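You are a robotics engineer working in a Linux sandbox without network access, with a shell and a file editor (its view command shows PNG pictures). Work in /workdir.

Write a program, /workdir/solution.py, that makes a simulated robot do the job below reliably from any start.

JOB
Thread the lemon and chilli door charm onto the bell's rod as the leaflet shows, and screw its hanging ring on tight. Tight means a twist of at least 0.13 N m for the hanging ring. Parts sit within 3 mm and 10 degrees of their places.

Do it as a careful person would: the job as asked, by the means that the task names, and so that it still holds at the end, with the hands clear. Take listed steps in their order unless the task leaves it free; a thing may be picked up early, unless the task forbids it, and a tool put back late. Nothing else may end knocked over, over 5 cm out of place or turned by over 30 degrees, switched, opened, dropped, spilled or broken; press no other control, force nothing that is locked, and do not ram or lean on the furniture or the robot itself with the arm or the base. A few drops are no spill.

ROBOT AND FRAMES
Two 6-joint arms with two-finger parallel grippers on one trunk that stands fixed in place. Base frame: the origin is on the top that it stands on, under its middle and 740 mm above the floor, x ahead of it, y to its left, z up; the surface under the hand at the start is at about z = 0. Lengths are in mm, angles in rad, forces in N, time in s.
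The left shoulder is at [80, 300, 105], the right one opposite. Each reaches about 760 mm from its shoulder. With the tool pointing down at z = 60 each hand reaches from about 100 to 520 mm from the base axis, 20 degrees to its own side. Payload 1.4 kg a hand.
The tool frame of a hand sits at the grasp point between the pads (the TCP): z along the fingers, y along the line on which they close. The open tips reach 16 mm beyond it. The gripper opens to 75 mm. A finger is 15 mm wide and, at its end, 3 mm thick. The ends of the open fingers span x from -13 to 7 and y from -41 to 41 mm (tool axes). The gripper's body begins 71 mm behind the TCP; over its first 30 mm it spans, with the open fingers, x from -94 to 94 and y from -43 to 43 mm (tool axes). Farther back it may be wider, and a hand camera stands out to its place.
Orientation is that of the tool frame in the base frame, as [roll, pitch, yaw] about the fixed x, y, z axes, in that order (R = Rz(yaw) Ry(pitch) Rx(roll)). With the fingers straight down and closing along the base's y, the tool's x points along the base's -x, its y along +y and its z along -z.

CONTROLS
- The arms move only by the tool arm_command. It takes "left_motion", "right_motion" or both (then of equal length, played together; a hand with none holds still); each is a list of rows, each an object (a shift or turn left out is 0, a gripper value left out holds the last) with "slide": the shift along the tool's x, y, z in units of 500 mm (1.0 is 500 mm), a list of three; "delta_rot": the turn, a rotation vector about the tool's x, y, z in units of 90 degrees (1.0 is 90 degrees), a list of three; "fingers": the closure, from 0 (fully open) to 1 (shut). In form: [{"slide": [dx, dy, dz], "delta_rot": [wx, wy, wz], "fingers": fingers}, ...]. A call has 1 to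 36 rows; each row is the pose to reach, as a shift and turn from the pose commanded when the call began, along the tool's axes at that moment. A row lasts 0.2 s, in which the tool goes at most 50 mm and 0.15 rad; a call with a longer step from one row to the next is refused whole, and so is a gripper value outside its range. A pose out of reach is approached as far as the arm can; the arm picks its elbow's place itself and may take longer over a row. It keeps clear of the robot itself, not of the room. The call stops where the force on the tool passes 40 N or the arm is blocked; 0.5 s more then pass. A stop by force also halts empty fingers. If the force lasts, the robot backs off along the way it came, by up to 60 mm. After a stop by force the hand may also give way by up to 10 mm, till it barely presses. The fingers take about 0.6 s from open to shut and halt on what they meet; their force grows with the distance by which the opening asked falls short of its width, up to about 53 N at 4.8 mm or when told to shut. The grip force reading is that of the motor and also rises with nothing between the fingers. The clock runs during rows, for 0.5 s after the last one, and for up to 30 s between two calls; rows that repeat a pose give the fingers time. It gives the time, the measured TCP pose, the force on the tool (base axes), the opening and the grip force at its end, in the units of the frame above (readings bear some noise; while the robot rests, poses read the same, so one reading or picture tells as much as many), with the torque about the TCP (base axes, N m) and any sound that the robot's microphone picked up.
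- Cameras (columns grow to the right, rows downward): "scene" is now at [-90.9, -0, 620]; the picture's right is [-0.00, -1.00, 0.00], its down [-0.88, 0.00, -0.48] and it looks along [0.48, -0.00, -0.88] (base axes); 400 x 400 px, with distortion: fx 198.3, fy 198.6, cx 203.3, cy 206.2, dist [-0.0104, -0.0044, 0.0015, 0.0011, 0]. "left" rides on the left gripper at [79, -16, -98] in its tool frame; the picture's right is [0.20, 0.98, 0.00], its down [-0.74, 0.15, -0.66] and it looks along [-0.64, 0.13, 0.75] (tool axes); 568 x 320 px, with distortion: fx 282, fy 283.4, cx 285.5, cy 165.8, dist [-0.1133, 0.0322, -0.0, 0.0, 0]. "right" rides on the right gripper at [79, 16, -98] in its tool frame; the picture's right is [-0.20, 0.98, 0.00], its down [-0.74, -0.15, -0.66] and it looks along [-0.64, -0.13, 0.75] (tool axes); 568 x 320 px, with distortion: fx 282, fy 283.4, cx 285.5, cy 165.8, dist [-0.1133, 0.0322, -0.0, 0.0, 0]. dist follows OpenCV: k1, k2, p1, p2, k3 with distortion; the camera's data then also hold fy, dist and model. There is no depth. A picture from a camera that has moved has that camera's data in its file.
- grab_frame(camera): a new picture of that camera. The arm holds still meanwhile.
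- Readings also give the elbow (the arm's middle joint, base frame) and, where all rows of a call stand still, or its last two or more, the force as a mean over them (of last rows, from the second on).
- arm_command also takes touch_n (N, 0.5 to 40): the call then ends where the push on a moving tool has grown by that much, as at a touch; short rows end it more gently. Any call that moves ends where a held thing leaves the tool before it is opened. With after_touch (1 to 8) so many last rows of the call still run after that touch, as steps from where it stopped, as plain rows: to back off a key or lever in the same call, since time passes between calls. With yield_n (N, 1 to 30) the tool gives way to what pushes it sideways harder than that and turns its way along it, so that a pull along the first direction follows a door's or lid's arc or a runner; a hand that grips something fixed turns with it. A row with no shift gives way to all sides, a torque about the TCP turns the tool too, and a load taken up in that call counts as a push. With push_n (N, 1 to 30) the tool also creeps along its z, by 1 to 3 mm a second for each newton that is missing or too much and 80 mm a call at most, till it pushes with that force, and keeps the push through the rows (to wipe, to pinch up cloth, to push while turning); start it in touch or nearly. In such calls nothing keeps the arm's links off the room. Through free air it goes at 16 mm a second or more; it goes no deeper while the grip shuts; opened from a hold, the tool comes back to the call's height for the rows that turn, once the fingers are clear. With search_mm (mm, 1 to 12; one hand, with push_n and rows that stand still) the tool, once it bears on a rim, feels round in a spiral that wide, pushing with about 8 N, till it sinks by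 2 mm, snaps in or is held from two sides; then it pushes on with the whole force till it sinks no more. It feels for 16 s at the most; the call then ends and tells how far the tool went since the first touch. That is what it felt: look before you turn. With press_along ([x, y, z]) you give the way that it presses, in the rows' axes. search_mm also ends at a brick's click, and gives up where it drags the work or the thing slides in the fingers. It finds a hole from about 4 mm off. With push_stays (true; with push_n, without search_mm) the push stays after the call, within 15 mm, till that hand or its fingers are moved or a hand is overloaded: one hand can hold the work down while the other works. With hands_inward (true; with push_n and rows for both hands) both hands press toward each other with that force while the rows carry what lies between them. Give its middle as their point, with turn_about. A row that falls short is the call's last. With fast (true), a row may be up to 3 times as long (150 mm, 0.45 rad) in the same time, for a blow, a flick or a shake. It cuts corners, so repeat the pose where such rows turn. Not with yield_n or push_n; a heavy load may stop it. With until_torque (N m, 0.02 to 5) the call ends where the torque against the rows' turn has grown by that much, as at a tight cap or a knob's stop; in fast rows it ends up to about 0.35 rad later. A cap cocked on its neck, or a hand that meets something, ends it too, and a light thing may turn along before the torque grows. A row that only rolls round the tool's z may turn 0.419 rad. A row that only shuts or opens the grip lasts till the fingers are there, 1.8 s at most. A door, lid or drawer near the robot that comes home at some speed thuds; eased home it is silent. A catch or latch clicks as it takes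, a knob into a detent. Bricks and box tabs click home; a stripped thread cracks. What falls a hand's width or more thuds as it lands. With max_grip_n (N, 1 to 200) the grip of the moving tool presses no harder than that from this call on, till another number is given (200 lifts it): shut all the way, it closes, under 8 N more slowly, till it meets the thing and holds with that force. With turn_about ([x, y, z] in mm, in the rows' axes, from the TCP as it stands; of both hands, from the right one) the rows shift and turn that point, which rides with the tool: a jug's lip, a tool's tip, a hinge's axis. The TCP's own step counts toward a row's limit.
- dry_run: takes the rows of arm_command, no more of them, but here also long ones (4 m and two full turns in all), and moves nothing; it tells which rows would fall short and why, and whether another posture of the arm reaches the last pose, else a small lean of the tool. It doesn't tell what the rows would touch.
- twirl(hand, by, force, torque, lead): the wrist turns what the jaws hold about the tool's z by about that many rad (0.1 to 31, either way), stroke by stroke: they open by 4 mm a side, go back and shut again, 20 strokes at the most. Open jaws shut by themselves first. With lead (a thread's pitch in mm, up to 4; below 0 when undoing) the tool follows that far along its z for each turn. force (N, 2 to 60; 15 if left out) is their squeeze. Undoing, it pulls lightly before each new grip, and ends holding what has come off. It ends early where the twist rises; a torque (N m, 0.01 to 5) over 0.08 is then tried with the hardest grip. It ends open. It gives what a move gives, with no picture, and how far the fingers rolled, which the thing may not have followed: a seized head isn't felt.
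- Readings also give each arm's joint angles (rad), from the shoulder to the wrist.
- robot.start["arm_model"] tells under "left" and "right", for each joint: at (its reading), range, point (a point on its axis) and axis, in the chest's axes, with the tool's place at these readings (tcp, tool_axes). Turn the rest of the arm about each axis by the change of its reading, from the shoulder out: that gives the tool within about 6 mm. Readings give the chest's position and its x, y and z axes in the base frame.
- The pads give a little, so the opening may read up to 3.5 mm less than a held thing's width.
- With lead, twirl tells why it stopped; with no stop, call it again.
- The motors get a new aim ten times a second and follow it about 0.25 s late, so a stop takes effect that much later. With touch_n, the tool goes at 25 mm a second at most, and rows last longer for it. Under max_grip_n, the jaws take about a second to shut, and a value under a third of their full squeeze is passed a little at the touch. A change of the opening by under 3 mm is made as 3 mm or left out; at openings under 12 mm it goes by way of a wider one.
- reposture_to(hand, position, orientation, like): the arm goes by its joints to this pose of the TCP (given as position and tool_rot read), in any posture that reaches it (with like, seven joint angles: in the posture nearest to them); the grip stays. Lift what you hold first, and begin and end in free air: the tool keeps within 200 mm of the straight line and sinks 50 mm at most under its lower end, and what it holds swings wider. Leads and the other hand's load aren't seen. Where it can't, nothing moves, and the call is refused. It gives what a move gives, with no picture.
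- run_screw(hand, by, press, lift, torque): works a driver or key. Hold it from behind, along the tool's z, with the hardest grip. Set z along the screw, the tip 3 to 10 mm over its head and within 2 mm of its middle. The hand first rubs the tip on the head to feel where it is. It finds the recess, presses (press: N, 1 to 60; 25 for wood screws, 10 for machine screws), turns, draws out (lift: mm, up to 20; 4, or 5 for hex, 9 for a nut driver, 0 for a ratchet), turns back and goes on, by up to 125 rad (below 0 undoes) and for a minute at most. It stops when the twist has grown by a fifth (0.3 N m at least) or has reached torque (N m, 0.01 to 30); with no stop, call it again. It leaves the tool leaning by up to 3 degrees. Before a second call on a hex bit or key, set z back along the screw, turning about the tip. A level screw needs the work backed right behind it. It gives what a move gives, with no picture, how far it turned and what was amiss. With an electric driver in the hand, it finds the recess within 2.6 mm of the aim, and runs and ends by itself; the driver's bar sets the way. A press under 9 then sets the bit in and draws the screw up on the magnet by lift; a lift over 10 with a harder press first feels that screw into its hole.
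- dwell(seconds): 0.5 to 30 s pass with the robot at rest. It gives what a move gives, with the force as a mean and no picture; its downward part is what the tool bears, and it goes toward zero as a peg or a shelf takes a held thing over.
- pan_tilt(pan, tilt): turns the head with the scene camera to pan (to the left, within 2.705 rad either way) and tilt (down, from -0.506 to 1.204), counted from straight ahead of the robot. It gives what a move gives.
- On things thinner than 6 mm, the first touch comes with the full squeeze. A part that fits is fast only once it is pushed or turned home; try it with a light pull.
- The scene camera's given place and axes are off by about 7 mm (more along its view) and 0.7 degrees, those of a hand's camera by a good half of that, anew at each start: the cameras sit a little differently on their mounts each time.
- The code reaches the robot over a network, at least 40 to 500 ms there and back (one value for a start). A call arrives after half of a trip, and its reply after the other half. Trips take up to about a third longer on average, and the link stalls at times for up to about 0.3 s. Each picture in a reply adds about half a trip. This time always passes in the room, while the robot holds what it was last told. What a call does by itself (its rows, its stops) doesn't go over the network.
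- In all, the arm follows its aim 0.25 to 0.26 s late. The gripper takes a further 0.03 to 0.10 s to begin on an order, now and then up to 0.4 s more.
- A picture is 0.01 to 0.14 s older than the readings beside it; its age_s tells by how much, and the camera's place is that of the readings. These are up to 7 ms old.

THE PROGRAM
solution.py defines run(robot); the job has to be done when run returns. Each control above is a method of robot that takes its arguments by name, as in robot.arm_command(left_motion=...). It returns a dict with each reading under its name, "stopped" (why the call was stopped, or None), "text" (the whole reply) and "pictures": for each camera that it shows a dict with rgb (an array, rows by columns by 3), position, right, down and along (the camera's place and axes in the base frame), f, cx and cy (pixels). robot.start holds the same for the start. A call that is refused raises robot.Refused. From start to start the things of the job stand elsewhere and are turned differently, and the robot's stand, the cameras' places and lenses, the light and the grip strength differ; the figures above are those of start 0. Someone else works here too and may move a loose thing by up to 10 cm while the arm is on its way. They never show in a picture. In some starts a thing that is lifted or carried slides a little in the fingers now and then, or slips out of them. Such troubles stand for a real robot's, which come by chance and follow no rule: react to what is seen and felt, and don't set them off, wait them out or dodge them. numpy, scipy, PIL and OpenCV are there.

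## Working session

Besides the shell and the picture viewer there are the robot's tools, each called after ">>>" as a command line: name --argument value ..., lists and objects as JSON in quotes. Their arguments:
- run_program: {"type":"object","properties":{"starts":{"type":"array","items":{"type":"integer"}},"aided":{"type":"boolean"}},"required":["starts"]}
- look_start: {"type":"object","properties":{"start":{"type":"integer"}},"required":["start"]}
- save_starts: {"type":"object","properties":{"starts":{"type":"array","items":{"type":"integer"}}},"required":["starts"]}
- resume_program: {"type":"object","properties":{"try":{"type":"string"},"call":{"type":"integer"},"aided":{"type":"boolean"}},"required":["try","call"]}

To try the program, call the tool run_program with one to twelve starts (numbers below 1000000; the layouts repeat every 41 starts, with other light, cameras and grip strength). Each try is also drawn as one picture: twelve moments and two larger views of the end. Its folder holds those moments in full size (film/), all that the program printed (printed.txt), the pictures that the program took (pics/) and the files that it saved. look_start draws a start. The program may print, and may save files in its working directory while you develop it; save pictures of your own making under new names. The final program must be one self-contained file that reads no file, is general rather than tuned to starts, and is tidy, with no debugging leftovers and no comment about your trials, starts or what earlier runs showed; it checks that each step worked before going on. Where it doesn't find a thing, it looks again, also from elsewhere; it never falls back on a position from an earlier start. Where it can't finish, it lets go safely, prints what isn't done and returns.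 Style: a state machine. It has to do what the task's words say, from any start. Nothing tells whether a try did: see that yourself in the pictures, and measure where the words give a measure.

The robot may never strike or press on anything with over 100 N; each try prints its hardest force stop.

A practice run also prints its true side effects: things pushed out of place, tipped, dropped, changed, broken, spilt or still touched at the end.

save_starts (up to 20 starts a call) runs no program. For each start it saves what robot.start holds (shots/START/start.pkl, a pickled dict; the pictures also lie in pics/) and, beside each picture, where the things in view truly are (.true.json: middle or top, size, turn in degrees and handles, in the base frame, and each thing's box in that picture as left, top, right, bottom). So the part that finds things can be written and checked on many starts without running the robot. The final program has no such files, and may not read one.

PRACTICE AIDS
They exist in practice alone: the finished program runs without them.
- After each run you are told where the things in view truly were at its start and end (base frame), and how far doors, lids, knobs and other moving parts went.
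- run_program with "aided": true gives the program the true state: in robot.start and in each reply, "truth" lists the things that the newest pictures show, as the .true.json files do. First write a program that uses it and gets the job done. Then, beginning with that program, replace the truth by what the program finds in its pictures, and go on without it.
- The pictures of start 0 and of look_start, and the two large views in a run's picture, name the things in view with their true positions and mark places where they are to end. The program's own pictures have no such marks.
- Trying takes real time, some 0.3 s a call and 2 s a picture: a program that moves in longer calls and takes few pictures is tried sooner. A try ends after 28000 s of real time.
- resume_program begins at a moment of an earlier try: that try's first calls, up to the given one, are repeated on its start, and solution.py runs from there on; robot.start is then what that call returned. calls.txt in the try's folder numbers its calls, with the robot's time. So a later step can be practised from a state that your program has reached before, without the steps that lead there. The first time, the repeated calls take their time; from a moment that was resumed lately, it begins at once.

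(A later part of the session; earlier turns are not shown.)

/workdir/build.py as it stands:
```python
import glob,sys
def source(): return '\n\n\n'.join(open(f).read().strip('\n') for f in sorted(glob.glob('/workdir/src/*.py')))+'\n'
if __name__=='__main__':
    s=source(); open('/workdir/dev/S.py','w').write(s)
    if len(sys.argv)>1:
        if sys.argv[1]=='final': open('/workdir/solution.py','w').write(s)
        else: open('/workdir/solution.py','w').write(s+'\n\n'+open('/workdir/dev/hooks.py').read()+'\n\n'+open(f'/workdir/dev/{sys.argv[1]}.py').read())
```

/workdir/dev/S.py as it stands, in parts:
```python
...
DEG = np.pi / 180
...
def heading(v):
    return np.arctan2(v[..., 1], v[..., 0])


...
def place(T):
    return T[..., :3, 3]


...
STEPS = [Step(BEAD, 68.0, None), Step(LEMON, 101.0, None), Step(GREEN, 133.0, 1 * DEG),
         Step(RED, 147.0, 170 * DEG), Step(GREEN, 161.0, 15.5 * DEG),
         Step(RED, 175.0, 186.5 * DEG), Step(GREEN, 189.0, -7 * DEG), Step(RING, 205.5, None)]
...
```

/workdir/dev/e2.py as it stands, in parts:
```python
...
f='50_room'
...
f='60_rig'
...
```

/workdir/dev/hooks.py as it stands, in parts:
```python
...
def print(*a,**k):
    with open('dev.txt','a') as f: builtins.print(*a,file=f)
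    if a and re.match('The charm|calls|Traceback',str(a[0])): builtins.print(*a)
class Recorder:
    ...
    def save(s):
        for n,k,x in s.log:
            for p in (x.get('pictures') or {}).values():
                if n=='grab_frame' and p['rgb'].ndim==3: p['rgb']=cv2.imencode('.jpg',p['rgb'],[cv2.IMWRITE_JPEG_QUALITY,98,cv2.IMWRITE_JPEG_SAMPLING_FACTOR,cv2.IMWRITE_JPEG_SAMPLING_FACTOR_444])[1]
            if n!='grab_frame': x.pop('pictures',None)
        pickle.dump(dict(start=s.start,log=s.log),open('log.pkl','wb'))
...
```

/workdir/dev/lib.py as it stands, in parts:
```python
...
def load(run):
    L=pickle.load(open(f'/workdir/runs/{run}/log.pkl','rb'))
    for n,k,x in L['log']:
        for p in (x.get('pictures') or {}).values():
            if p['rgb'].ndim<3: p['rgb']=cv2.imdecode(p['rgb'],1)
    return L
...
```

```bash
cd /workdir/dev && grep -v '^   ' t55.txt; cat > t56.py <<'E'
from w2 import *
R=pickle.load(open('mc.pkl','rb'))
for si in (0,1,3,7):
    print(STEPS[si].kind.name)
    rows=[r for r in R if r[1]==si]
    d=np.array([min(np.hypot(r[3][0,3]-60,abs(r[3][1,3])-300),999) for r in rows]); m=np.array([np.hypot(r[3][0,3]+15,r[3][1,3]) for r in rows]); f=np.array([r[4]==9 for r in rows])
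    print('  by column distance',[(lo,int(f[(d>=lo)&(d<lo+10)].sum()),int(((d>=lo)&(d<lo+10)).sum())) for lo in range(50,140,10)])
    for r,dd,mm in zip(rows,d,m):
        if r[4]==9 and dd>110: print('    ',r[0],r[2],place(r[3]).round(),'yaw %.0f col %.0f mast %.0f'%(heading(r[3][:3,0])/DEG,dd,mm))
E
python t56.py
```

```text
coal bead [(-1, 1322), (0, 32), (0.7, 20), (1.3, 13), (9, 31)]
lemon [(-1, 894), (0, 39), (0.7, 10), (1.3, 5), (9, 7)]
red chilli [(-1, 346), (0, 5124), (0.7, 58), (1.3, 19), (9, 27)]
hanging ring [(-1, 464), (0, 646), (0.7, 20), (1.3, 7), (9, 15)]
coal bead
  by column distance [(50, 4, 4), (60, 11, 13), (70, 6, 7), (80, 4, 10), (90, 1, 15), (100, 1, 19), (110, 1, 21), (120, 3, 28), (130, 0, 28)]
     055_start429 2 [  66. -423.   11.] yaw 156 col 123 mast 431
     055_start429 1 [ 67. 414.  10.] yaw 43 col 114 mast 422
     055_start429 2 [  79. -420.   11.] yaw -12 col 121 mast 430
     055_start429 2 [  79. -422.   11.] yaw -115 col 124 mast 432
lemon
  by column distance [(50, 0, 0), (60, 5, 5), (70, 2, 5), (80, 0, 4), (90, 0, 7), (100, 0, 7), (110, 0, 12), (120, 0, 25), (130, 0, 30)]
red chilli
  by column distance [(50, 6, 7), (60, 7, 12), (70, 5, 26), (80, 7, 39), (90, 0, 48), (100, 0, 52), (110, 0, 71), (120, 1, 96), (130, 0, 121)]
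     055_start426 6 [  79. -468.    8.] yaw -87 col 169 mast 477
     055_start426 1 [  92. -418.    9.] yaw 18 col 122 mast 432
hanging ring
  by column distance [(50, 4, 5), (60, 5, 5), (70, 3, 10), (80, 1, 10), (90, 0, 11), (100, 1, 14), (110, 0, 21), (120, 0, 19), (130, 0, 30)]
     055_start428 3 [272.  13.  11.] yaw 92 col 357 mast 287
```

```bash
cd /workdir && python build.py final && diff solution_final12.py solution.py; mkdir -p src_bak13 && cp src/*.py src_bak13/ && cp solution.py solution_final13.py && python -c "import solution" && ls runs | sed 's/.*start//' | sort -n | uniq | tail -8 | tr '\n' ' '
```

```text
1771c1771,1772
<             across(-1 * Z, 90 + off, (40, 171), 14.9, MAKESHIFT + abs(lean) / 12, lean)
---
>             for tilts in (40, 171), (-170, -39):
>                 across(-1 * Z, 90 + off, tilts, 14.9, MAKESHIFT + abs(lean) / 12, lean)
425 426 427 428 429 430 466 469 
```

>>> run_program --starts '[507,508,509,510,511,512,513,514,515,516,517,548]'

```text
start 507: the program ran to its end; ended at 1626 s after 702 calls; force stops 0; side effects: none; picture: runs/057_start507/film.png
truly, at the start (base frame, mm): coal bead middle [239.0, 316.0, 18.0], turned 88.0 degrees; resin lemon middle [414.0, 352.0, 22.0], turned -97.0 degrees; resin chilli middle [192.0, -108.0, 11.0], turned -84.0 degrees; resin chilli middle [321.0, -109.0, 11.0], turned -95.0 degrees; resin chilli middle [231.0, -111.0, 11.0], turned 86.0 degrees; resin chilli middle [278.0, -109.0, 11.0], turned -86.0 degrees; resin chilli middle [360.0, -111.0, 11.0], turned 94.0 degrees; hanging ring middle [149.0, 306.0, 14.0], turned -124.0 degrees; lemon board middle [236.0, 284.0, 12.0], turned -78.0 degrees; chilli tray middle [276.0, -110.0, 6.0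], turned -90.0 degrees; bell rod middle [236.0, 90.0, 114.0], turned -90.0 degrees; threading block middle [236.0, 90.0, 14.0], turned -90.0 degrees; charm leaflet middle [536.0, -29.0, 133.0], turned -94.0 degrees
truly, at the end (base frame, mm): coal bead middle [237.0, 91.0, 68.0], turned -14.0 degrees; resin lemon middle [236.0, 91.0, 101.0], turned -174.0 degrees; resin chilli middle [239.0, 88.0, 161.0], turned -74.0 degrees; resin chilli middle [234.0, 95.0, 175.0], turned 97.0 degrees; resin chilli middle [238.0, 88.0, 133.0], turned -89.0 degrees; resin chilli middle [235.0, 95.0, 147.0], turned 81.0 degrees; resin chilli middle [237.0, 87.0, 189.0], turned -101.0 degrees; hanging ring middle [236.0, 91.0, 217.0], turned -47.0 degrees; lemon board middle [236.0, 284.0, 12.0], turned -78.0 degrees; bell rod middle [236.0, 91.0, 114.0], turned -86.0 degrees; chilli tray middle [276.0, -110.0, 6.0], turned -90.0 degrees; threading block middle [236.0, 90.0, 14.0], turned -90.0 degrees
FIND: the hanging ring could not be measured
The charm is threaded and its ring is tight.

start 508: the program ran to its end; ended at 1522 s after 700 calls; force stops 0; side effects: none; picture: runs/057_start508/film.png
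truly, at the start (base frame, mm): resin lemon middle [365.0, 337.0, 35.0], turned 86.0 degrees; resin chilli middle [185.0, -68.0, 7.0], turned -74.0 degrees; resin chilli middle [369.0, -41.0, 11.0], turned -91.0 degrees; resin chilli middle [281.0, -49.0, 11.0], turned 90.0 degrees; resin chilli middle [327.0, -43.0, 11.0], turned -82.0 degrees; resin chilli middle [409.0, -41.0, 11.0], turned 98.0 degrees; hanging ring middle [211.0, 272.0, 12.0], turned -13.0 degrees; lemon board middle [300.0, 342.0, 12.0], turned -100.0 degrees; bell rod middle [286.0, 140.0, 114.0], turned -90.0 degrees; threading block middle [286.0, 140.0, 14.0], turned -90.0 degrees; charm leaflet middle [575.0, 137.0, 133.0], turned -90.0 degrees; chilli tray middle [325.0, -45.0, 6.0], turned -86.0 degrees
truly, at the end (base frame, mm): resin lemon middle [285.0, 140.0, 101.0], turned 23.0 degrees; resin chilli middle [287.0, 136.0, 133.0], turned -92.0 degrees; resin chilli middle [283.0, 143.0, 175.0], turned 93.0 degrees; resin chilli middle [286.0, 136.0, 189.0], turned -101.0 degrees; resin chilli middle [284.0, 144.0, 147.0], turned 77.0 degrees; resin chilli middle [288.0, 136.0, 161.0], turned -77.0 degrees; hanging ring middle [286.0, 140.0, 217.0], turned -47.0 degrees; lemon board middle [300.0, 342.0, 12.0], turned -100.0 degrees; bell rod middle [286.0, 140.0, 114.0], turned -88.0 degrees; threading block middle [286.0, 140.0, 14.0], turned -90.0 degrees
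LINE_UP: the red chilli and the rod don't show as expected
LINE_UP: the red chilli and the rod don't show as expected
The charm is threaded and its ring is tight.

start 509: the program ran to its end; ended at 1495 s after 639 calls; force stops 0; side effects: none; picture: runs/057_start509/film.png
truly, at the start (base frame, mm): coal bead middle [308.0, 283.0, 18.0], turned -96.0 degrees; resin lemon middle [251.0, 170.0, 35.0], turned 51.0 degrees; resin chilli middle [242.0, -158.0, 11.0], turned -84.0 degrees; resin chilli middle [371.0, -159.0, 11.0], turned -95.0 degrees; resin chilli middle [281.0, -161.0, 11.0], turned 86.0 degrees; resin chilli middle [328.0, -159.0, 11.0], turned -86.0 degrees; resin chilli middle [410.0, -161.0, 11.0], turned 94.0 degrees; hanging ring middle [326.0, 329.0, 12.0], turned 174.0 degrees; lemon board middle [292.0, 245.0, 12.0], turned -95.0 degrees; chilli tray middle [326.0, -160.0, 6.0], turned -90.0 degrees; charm leaflet middle [566.0, 169.0, 133.0], turned -88.0 degrees; bell rod middle [286.0, 40.0, 114.0], turned -90.0 degrees; threading block middle [286.0, 40.0, 14.0], turned -90.0 degrees
truly, at the end (base frame, mm): coal bead middle [286.0, 40.0, 68.0], turned -168.0 degrees; resin lemon middle [285.0, 39.0, 101.0], turned 4.0 degrees; resin chilli middle [288.0, 36.0, 133.0], turned -89.0 degrees; resin chilli middle [285.0, 44.0, 147.0], turned 80.0 degrees; resin chilli middle [289.0, 36.0, 161.0], turned -75.0 degrees; resin chilli middle [284.0, 43.0, 175.0], turned 96.0 degrees; resin chilli middle [287.0, 36.0, 189.0], turned -100.0 degrees; hanging ring middle [286.0, 39.0, 217.0], turned -75.0 degrees; lemon board middle [292.0, 245.0, 12.0], turned -95.0 degrees; chilli tray middle [326.0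, -160.0, 6.0], turned -90.0 degrees
The charm is threaded and its ring is tight.

start 510: the program ran to its end; ended at 1348 s after 658 calls; force stops 0; side effects: none; picture: runs/057_start510/film.png
truly, at the start (base frame, mm): coal bead middle [314.0, 126.0, 18.0], turned -166.0 degrees; resin lemon middle [362.0, 210.0, 35.0], turned 73.0 degrees; resin chilli middle [170.0, -245.0, 9.0], turned -54.0 degrees; resin chilli middle [371.0, -259.0, 11.0], turned -95.0 degrees; resin chilli middle [281.0, -261.0, 11.0], turned 86.0 degrees; resin chilli middle [328.0, -259.0, 11.0], turned -86.0 degrees; resin chilli middle [410.0, -261.0, 11.0], turned 94.0 degrees; hanging ring middle [333.0, 41.0, 6.0], turned -72.0 degrees; chilli tray middle [326.0, -260.0, 6.0], turned -90.0 degrees; lemon board middle [296.0, 140.0, 12.0], turned -90.0 degrees; charm leaflet middle [604.0, -118.0, 133.0], turned -89.0 degrees; bell rod middle [286.0, -60.0, 114.0], turned -90.0 degrees; threading block middle [286.0, -60.0, 14.0], turned -90.0 degrees
truly, at the end (base frame, mm): coal bead middle [287.0, -59.0, 68.0], turned -117.0 degrees; resin lemon middle [286.0, -59.0, 101.0], turned -18.0 degrees; resin chilli middle [287.0, -63.0, 189.0], turned -103.0 degrees; resin chilli middle [285.0, -55.0, 147.0], turned 78.0 degrees; resin chilli middle [287.0, -63.0, 133.0], turned -91.0 degrees; resin chilli middle [283.0, -55.0, 175.0], turned 95.0 degrees; resin chilli middle [288.0, -62.0, 161.0], turned -77.0 degrees; hanging ring middle [286.0, -59.0, 217.0], turned -61.0 degrees; chilli tray middle [326.0, -260.0, 6.0], turned -90.0 degrees; lemon board middle [296.0, 147.0, 12.0], turned -88.0 degrees
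PICK: the green chilli is not where it lay
PICK: the left arm was stopped: stopped in row 4 (left hand): the held thing left the tool; the commanded pose is now the measured one
The charm is threaded and its ring is tight.

start 511: the program ran to its end; ended at 1385 s after 640 calls; force stops 0; side effects: none; picture: runs/057_start511/film.png
truly, at the start (base frame, mm): coal bead middle [265.0, 179.0, 18.0], turned 81.0 degrees; resin lemon middle [310.0, 270.0, 35.0], turned -99.0 degrees; resin chilli middle [192.0, -158.0, 11.0], turned -84.0 degrees; resin chilli middle [321.0, -159.0, 11.0], turned -95.0 degrees; resin chilli middle [231.0, -161.0, 11.0], turned 86.0 degrees; resin chilli middle [278.0, -159.0, 11.0], turned -86.0 degrees; resin chilli middle [360.0, -161.0, 11.0], turned 94.0 degrees; hanging ring middle [230.0, 296.0, 16.0], turned 89.0 degrees; lemon board middle [241.0, 250.0, 12.0], turned -95.0 degrees; chilli tray middle [276.0, -160.0, 6.0], turned -90.0 degrees; charm leaflet middle [550.0, 106.0, 133.0], turned -93.0 degrees; bell rod middle [236.0, 40.0, 114.0], turned -90.0 degrees; threading block middle [236.0, 40.0, 14.0], turned -90.0 degrees
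truly, at the end (base frame, mm): coal bead middle [236.0, 39.0, 68.0], turned -7.0 degrees; resin lemon middle [236.0, 38.0, 101.0], turned 122.0 degrees; resin chilli middle [239.0, 36.0, 161.0], turned -76.0 degrees; resin chilli middle [234.0, 43.0, 175.0], turned 96.0 degrees; resin chilli middle [238.0, 35.0, 133.0], turned -90.0 degrees; resin chilli middle [235.0, 43.0, 147.0], turned 80.0 degrees; resin chilli middle [237.0, 35.0, 189.0], turned -100.0 degrees; hanging ring middle [236.0, 39.0, 217.0], turned -61.0 degrees; lemon board middle [241.0, 250.0, 12.0], turned -95.0 degrees; chilli tray middle [276.0, -160.0, 6.0], turned -90.0 degrees
The charm is threaded and its ring is tight.

start 512: the program ran to its end; ended at 1607 s after 694 calls; force stops 0; side effects: none; picture: runs/057_start512/film.png
truly, at the start (base frame, mm): resin lemon middle [348.0, 326.0, 35.0], turned -137.0 degrees; resin chilli middle [246.0, -83.0, 11.0], turned 86.0 degrees; resin chilli middle [371.0, -59.0, 11.0], turned -95.0 degrees; resin chilli middle [170.0, -95.0, 7.0], turned -112.0 degrees; resin chilli middle [328.0, -59.0, 11.0], turned -86.0 degrees; resin chilli middle [410.0, -61.0, 11.0], turned 94.0 degrees; hanging ring middle [285.0, 426.0, 9.0], turned 124.0 degrees; lemon board middle [281.0, 328.0, 12.0], turned -87.0 degrees; bell rod middle [286.0, 140.0, 114.0], turned -90.0 degrees; threading block middle [286.0, 140.0, 14.0], turned -90.0 degrees; charm leaflet middle [572.0, 162.0, 133.0], turned -88.0 degrees; chilli tray middle [326.0, -60.0, 6.0], turned -90.0 degrees
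truly, at the end (base frame, mm): resin lemon middle [286.0, 141.0, 101.0], turned -154.0 degrees; resin chilli middle [287.0, 137.0, 189.0], turned -101.0 degrees; resin chilli middle [284.0, 145.0, 175.0], turned 94.0 degrees; resin chilli middle [288.0, 138.0, 133.0], turned -89.0 degrees; resin chilli middle [285.0, 145.0, 147.0], turned 79.0 degrees; resin chilli middle [289.0, 138.0, 161.0], turned -76.0 degrees; hanging ring middle [286.0, 141.0, 217.0], turned -56.0 degrees; lemon board middle [281.0, 328.0, 12.0], turned -87.0 degrees; bell rod middle [286.0, 141.0, 114.0], turned -88.0 degrees; threading block middle [286.0, 140.0, 14.0], turned -90.0 degrees
PICK: the fingers met something on their way to the hanging ring
PICK: the fingers met something on their way to the hanging ring
The charm is threaded and its ring is tight.

start 513: the program ran to its end; ended at 2180 s after 888 calls; force stops 0; side effects: none; picture: runs/057_start513/film.png
truly, at the start (base frame, mm): coal bead middle [214.0, 297.0, 18.0], turned 132.0 degrees; resin lemon middle [309.0, 271.0, 35.0], turned -67.0 degrees; resin chilli middle [118.0, -148.0, 7.0], turned 88.0 degrees; resin chilli middle [321.0, -159.0, 11.0], turned -95.0 degrees; resin chilli middle [231.0, -161.0, 11.0], turned 86.0 degrees; resin chilli middle [278.0, -159.0, 11.0], turned -86.0 degrees; resin chilli middle [360.0, -161.0, 11.0], turned 94.0 degrees; hanging ring middle [157.0, 260.0, 12.0], turned -51.0 degrees; lemon board middle [250.0, 244.0, 12.0], turned -85.0 degrees; chilli tray middle [276.0, -160.0, 6.0], turned -90.0 degrees; charm leaflet middle [546.0, 102.0, 133.0], turned -92.0 degrees; bell rod middle [236.0, 40.0, 114.0], turned -90.0 degrees; threading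 block middle [236.0, 40.0, 14.0], turned -90.0 degrees
truly, at the end (base frame, mm): resin lemon middle [236.0, 39.0, 101.0], turned -161.0 degrees; resin chilli middle [238.0, 36.0, 133.0], turned -91.0 degrees; resin chilli middle [234.0, 43.0, 175.0], turned 94.0 degrees; resin chilli middle [239.0, 36.0, 161.0], turned -77.0 degrees; resin chilli middle [236.0, 43.0, 147.0], turned 77.0 degrees; resin chilli middle [238.0, 36.0, 189.0], turned -103.0 degrees; hanging ring middle [237.0, 40.0, 217.0], turned -59.0 degrees; lemon board middle [250.0, 244.0, 12.0], turned -84.0 degrees; chilli tray middle [277.0, -161.0, 6.0], turned -90.0 degrees
LINE_UP: the left arm was stopped: stopped in row 13 (left hand): the held thing left the tool; the commanded pose is now the measured one
FIND: the lemon could not be measured
FIND: the red chilli could not be measured
The charm is threaded and its ring is tight.

start 514: the program ran to its end; ended at 1575 s after 665 calls; force stops 0; side effects: none; picture: runs/057_start514/film.png
truly, at the start (base frame, mm): coal bead middle [285.0, 190.0, 18.0], turned 5.0 degrees; resin lemon middle [373.0, 270.0, 35.0], turned 25.0 degrees; resin chilli middle [171.0, -148.0, 7.0], turned 78.0 degrees; resin chilli middle [371.0, -159.0, 11.0], turned -95.0 degrees; resin chilli middle [281.0, -161.0, 11.0], turned 86.0 degrees; resin chilli middle [328.0, -159.0, 11.0], turned -86.0 degrees; resin chilli middle [410.0, -161.0, 11.0], turned 94.0 degrees; hanging ring middle [383.0, 187.0, 16.0], turned -166.0 degrees; lemon board middle [306.0, 237.0, 12.0], turned -86.0 degrees; chilli tray middle [326.0, -160.0, 6.0], turned -90.0 degrees; charm leaflet middle [586.0, -88.0, 133.0], turned -83.0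 degrees; bell rod middle [286.0, 40.0, 114.0], turned -90.0 degrees; threading block middle [286.0, 40.0, 14.0], turned -90.0 degrees
truly, at the end (base frame, mm): coal bead middle [285.0, 41.0, 68.0], turned -39.0 degrees; resin lemon middle [286.0, 42.0, 101.0], turned 35.0 degrees; resin chilli middle [289.0, 38.0, 161.0], turned -76.0 degrees; resin chilli middle [284.0, 45.0, 175.0], turned 94.0 degrees; resin chilli middle [288.0, 37.0, 133.0], turned -91.0 degrees; resin chilli middle [285.0, 45.0, 147.0], turned 79.0 degrees; resin chilli middle [288.0, 37.0, 189.0], turned -101.0 degrees; hanging ring middle [286.0, 41.0, 217.0], turned -49.0 degrees; lemon board middle [306.0, 237.0, 12.0], turned -86.0 degrees; chilli tray middle [326.0, -160.0, 6.0], turned -90.0 degrees
The charm is threaded and its ring is tight.

start 515: the program ran to its end; ended at 1604 s after 726 calls; force stops 0; side effects: none; picture: runs/057_start515/film.png
truly, at the start (base frame, mm): resin lemon middle [281.0, 325.0, 35.0], turned 134.0 degrees; resin chilli middle [173.0, -44.0, 7.0], turned 104.0 degrees; resin chilli middle [371.0, -59.0, 11.0], turned -95.0 degrees; resin chilli middle [281.0, -61.0, 11.0], turned 86.0 degrees; resin chilli middle [328.0, -59.0, 11.0], turned -86.0 degrees; resin chilli middle [410.0, -61.0, 11.0], turned 94.0 degrees; hanging ring middle [210.0, 268.0, 9.0], turned 22.0 degrees; lemon board middle [296.0, 340.0, 12.0], turned -90.0 degrees; charm leaflet middle [576.0, 204.0, 133.0], turned -94.0 degrees; bell rod middle [286.0, 140.0, 114.0], turned -90.0 degrees; threading block middle [286.0, 140.0, 14.0], turned -90.0 degrees; chilli tray middle [326.0, -60.0, 6.0], turned -90.0 degrees
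truly, at the end (base frame, mm): resin lemon middle [287.0, 141.0, 101.0], turned 23.0 degrees; resin chilli middle [290.0, 138.0, 161.0], turned -76.0 degrees; resin chilli middle [285.0, 145.0, 147.0], turned 79.0 degrees; resin chilli middle [288.0, 137.0, 189.0], turned -102.0 degrees; resin chilli middle [285.0, 145.0, 175.0], turned 93.0 degrees; resin chilli middle [289.0, 137.0, 133.0], turned -90.0 degrees; hanging ring middle [287.0, 141.0, 217.0], turned -34.0 degrees; lemon board middle [296.0, 340.0, 12.0], turned -90.0 degrees; bell rod middle [287.0, 141.0, 114.0], turned -89.0 degrees; threading block middle [286.0, 140.0, 14.0], turned -90.0 degrees; charm leaflet middle [576.0, 204.0, 133.0], turned -94.0 degrees
PICK: the fingers met something on their way to the green chilli
The charm is threaded and its ring is tight.

start 516: the program ran to its end; ended at 1424 s after 687 calls; force stops 0; side effects: none; picture: runs/057_start516/film.png
truly, at the start (base frame, mm): resin lemon middle [313.0, 410.0, 35.0], turned -103.0 degrees; resin chilli middle [250.0, -50.0, 11.0], turned -93.0 degrees; resin chilli middle [371.0, -59.0, 11.0], turned -95.0 degrees; resin chilli middle [175.0, -164.0, 7.0], turned -68.0 degrees; resin chilli middle [328.0, -59.0, 11.0], turned -86.0 degrees; resin chilli middle [410.0, -61.0, 11.0], turned 94.0 degrees; hanging ring middle [221.0, 271.0, 16.0], turned -170.0 degrees; lemon board middle [288.0, 342.0, 12.0], turned -93.0 degrees; bell rod middle [286.0, 140.0, 114.0], turned -90.0 degrees; threading block middle [286.0, 140.0, 14.0], turned -90.0 degrees; charm leaflet middle [590.0, 171.0, 133.0], turned -88.0 degrees; chilli tray middle [326.0, -60.0, 6.0], turned -90.0 degrees
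truly, at the end (base frame, mm): resin lemon middle [286.0, 139.0, 101.0], turned 134.0 degrees; resin chilli middle [287.0, 135.0, 189.0], turned -101.0 degrees; resin chilli middle [284.0, 142.0, 175.0], turned 94.0 degrees; resin chilli middle [288.0, 135.0, 133.0], turned -92.0 degrees; resin chilli middle [285.0, 143.0, 147.0], turned 78.0 degrees; resin chilli middle [289.0, 136.0, 161.0], turned -78.0 degrees; hanging ring middle [286.0, 139.0, 217.0], turned -28.0 degrees; lemon board middle [288.0, 342.0, 12.0], turned -93.0 degrees; bell rod middle [286.0, 139.0, 114.0], turned -92.0 degrees; threading block middle [286.0, 140.0, 14.0], turned -90.0 degrees
PICK: the right arm was stopped: stopped in row 7 (right hand): the held thing left the tool; the commanded pose is now the measured one
PICK: the red chilli is not where it lay
The charm is threaded and its ring is tight.

start 517: the program ran to its end; ended at 1314 s after 640 calls; force stops 0; side effects: none; picture: runs/057_start517/film.png
truly, at the start (base frame, mm): coal bead middle [251.0, 313.0, 18.0], turned -84.0 degrees; resin lemon middle [311.0, 314.0, 35.0], turned -120.0 degrees; resin chilli middle [242.0, -158.0, 11.0], turned -84.0 degrees; resin chilli middle [371.0, -159.0, 11.0], turned -95.0 degrees; resin chilli middle [177.0, -186.0, 7.0], turned -81.0 degrees; resin chilli middle [328.0, -159.0, 11.0], turned -86.0 degrees; resin chilli middle [410.0, -161.0, 11.0], turned 94.0 degrees; hanging ring middle [315.0, 180.0, 16.0], turned 56.0 degrees; lemon board middle [298.0, 235.0, 12.0], turned -84.0 degrees; chilli tray middle [326.0, -160.0, 6.0], turned -90.0 degrees; bell rod middle [286.0, 40.0, 114.0], turned -90.0 degrees; threading block middle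 [286.0, 40.0, 14.0], turned -90.0 degrees; charm leaflet middle [578.0, 14.0, 133.0], turned -89.0 degrees
truly, at the end (base frame, mm): resin lemon middle [286.0, 39.0, 101.0], turned 152.0 degrees; resin chilli middle [289.0, 36.0, 161.0], turned -75.0 degrees; resin chilli middle [284.0, 43.0, 175.0], turned 94.0 degrees; resin chilli middle [288.0, 36.0, 133.0], turned -89.0 degrees; resin chilli middle [285.0, 43.0, 147.0], turned 80.0 degrees; resin chilli middle [287.0, 35.0, 189.0], turned -101.0 degrees; hanging ring middle [286.0, 39.0, 217.0], turned -49.0 degrees; lemon board middle [298.0, 235.0, 12.0], turned -84.0 degrees; chilli tray middle [326.0, -160.0, 6.0], turned -90.0 degrees
The charm is threaded and its ring is tight.

start 548: the program ran to its end; ended at 1553 s after 728 calls; force stops 0; side effects: none; picture: runs/057_start548/film.png
truly, at the start (base frame, mm): coal bead middle [239.0, 316.0, 18.0], turned 88.0 degrees; resin lemon middle [414.0, 352.0, 22.0], turned -97.0 degrees; resin chilli middle [192.0, -108.0, 11.0], turned -84.0 degrees; resin chilli middle [321.0, -109.0, 11.0], turned -95.0 degrees; resin chilli middle [231.0, -111.0, 11.0], turned 86.0 degrees; resin chilli middle [278.0, -109.0, 11.0], turned -86.0 degrees; resin chilli middle [360.0, -111.0, 11.0], turned 94.0 degrees; hanging ring middle [149.0, 306.0, 14.0], turned -124.0 degrees; lemon board middle [236.0, 284.0, 12.0], turned -78.0 degrees; chilli tray middle [276.0, -110.0, 6.0], turned -90.0 degrees; bell rod middle [236.0, 90.0, 114.0], turned -90.0 degrees; threading block middle [236.0, 90.0, 14.0], turned -90.0 degrees; charm leaflet middle [536.0, -29.0, 133.0], turned -94.0 degrees
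truly, at the end (base frame, mm): coal bead middle [236.0, 92.0, 68.0], turned 107.0 degrees; resin lemon middle [236.0, 91.0, 101.0], turned -175.0 degrees; resin chilli middle [238.0, 87.0, 133.0], turned -91.0 degrees; resin chilli middle [234.0, 95.0, 175.0], turned 94.0 degrees; resin chilli middle [237.0, 87.0, 189.0], turned -101.0 degrees; resin chilli middle [235.0, 95.0, 147.0], turned 79.0 degrees; resin chilli middle [239.0, 88.0, 161.0], turned -77.0 degrees; hanging ring middle [236.0, 91.0, 217.0], turned -49.0 degrees; lemon board middle [236.0, 284.0, 12.0], turned -78.0 degrees; bell rod middle [236.0, 91.0, 114.0], turned -91.0 degrees; chilli tray middle [276.0, -110.0, 6.0], turned -90.0 degrees; threading block middle [236.0, 90.0, 14.0], turned -90.0 degrees
PICK: the green chilli is not where it lay
The charm is threaded and its ring is tight.
```

```bash
cd /workdir && cat > dev/ends.py <<'E'
import sys,glob
from PIL import Image,ImageDraw
fs=sorted(glob.glob(f'/workdir/runs/{sys.argv[1]}_start*/film.png'))
W=Image.new('RGB',(4*400,((len(fs)+3)//4)*300))
for i,f in enumerate(fs):
    im=Image.open(f).convert('RGB'); w,h=im.size
    c=im.crop((0,h-w*3//8,w//2,h)).resize((400,300)); ImageDraw.Draw(c).text((4,286),f.split('/')[-2],fill=(0,255,255)); W.paste(c,(400*(i%4),300*(i//4)))
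print(im.size); W.save('/workdir/dev/ends.png')
E
python dev/ends.py 057
```

```text
(1280, 1000)
```

View /workdir/dev/ends.png

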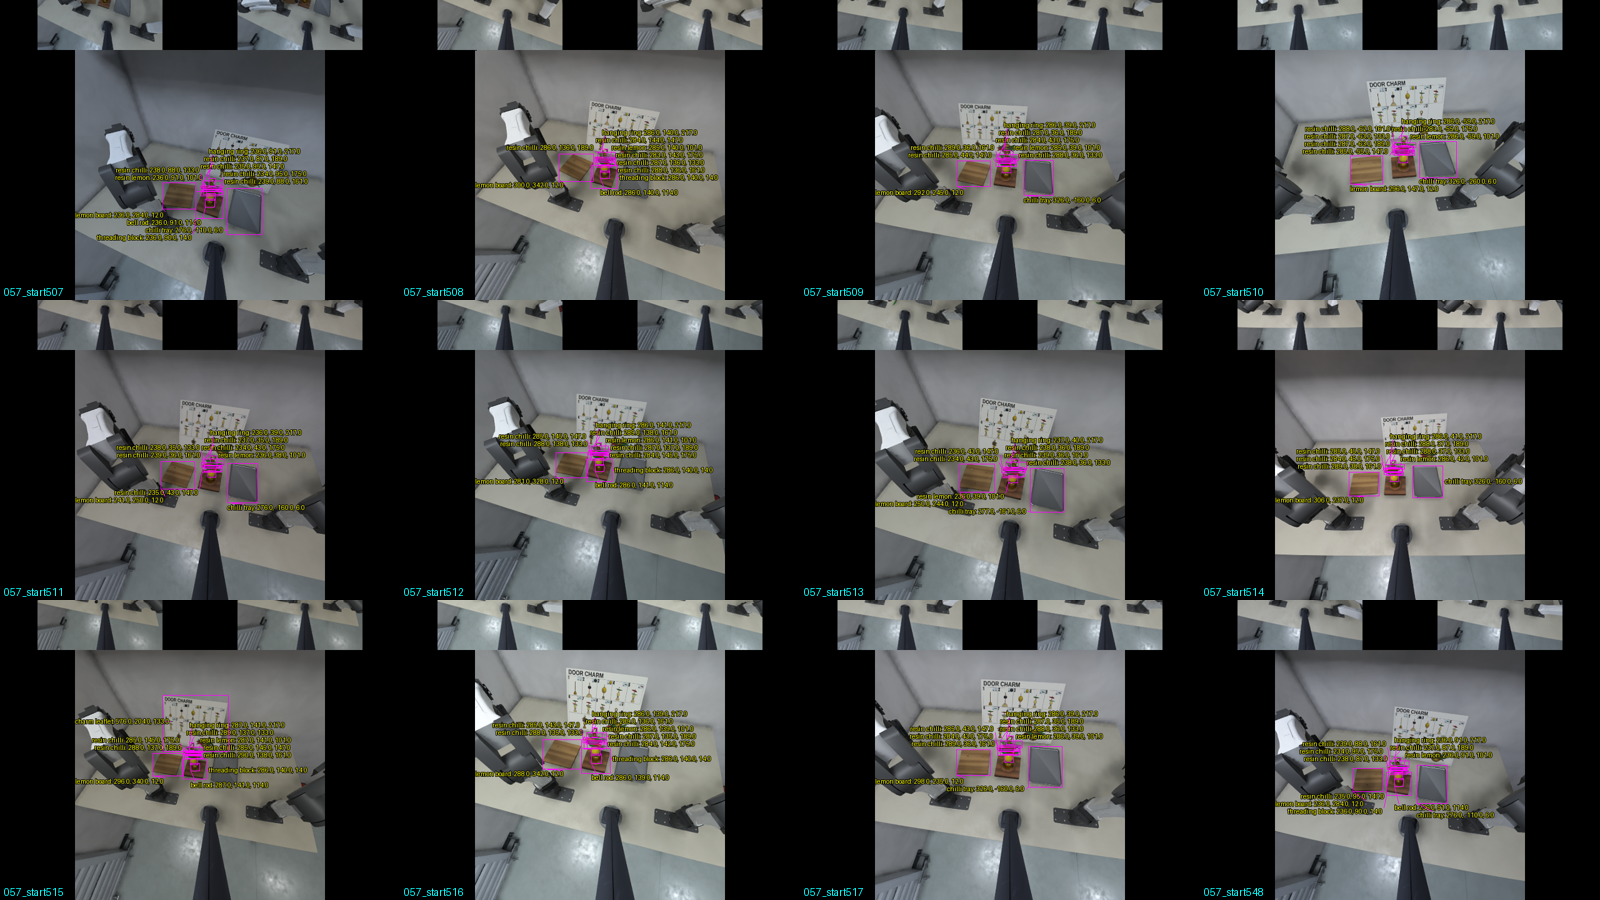

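```bash
cd /workdir && cat > dev/ends.py <<'E'
import sys,glob
from PIL import Image,ImageDraw
ds=sorted(d for a in sys.argv[1:] for d in glob.glob(f'/workdir/runs/{a}_start*'))
W=Image.new('RGB',(4*400,((len(ds)+3)//4)*225))
for i,d in enumerate(ds):
    f=max(glob.glob(d+'/pics/*.png'),key=lambda f:int(f.split('/')[-1].split('_')[0]))
    c=Image.open(f).convert('RGB').resize((400,225),Image.LANCZOS); ImageDraw.Draw(c).text((4,212),d.split('/')[-1],fill=(0,255,255)); W.paste(c,(400*(i%4),225*(i//4)))
W.save('/workdir/dev/ends.png')
E
python dev/ends.py 057; grep -n "^STEPS" -A5 src/30_shapes.py
```

```text
221:STEPS = [Step(BEAD, 68.0, None), Step(LEMON, 101.0, None), Step(GREEN, 133.0, 1 * DEG),
222-         Step(RED, 147.0, 170 * DEG), Step(GREEN, 161.0, 15.5 * DEG),
223-         Step(RED, 175.0, 186.5 * DEG), Step(GREEN, 189.0, -7 * DEG), Step(RING, 205.5, None)]
224-RING_DRAG = -3 * DEG                  # how far the ring takes the top chilli along as it seats
225-TIGHT_NM = 0.13
226-FLIP, HALF_TURN = pose(rot(X, np.pi)), pose(rot(Z, np.pi))
```

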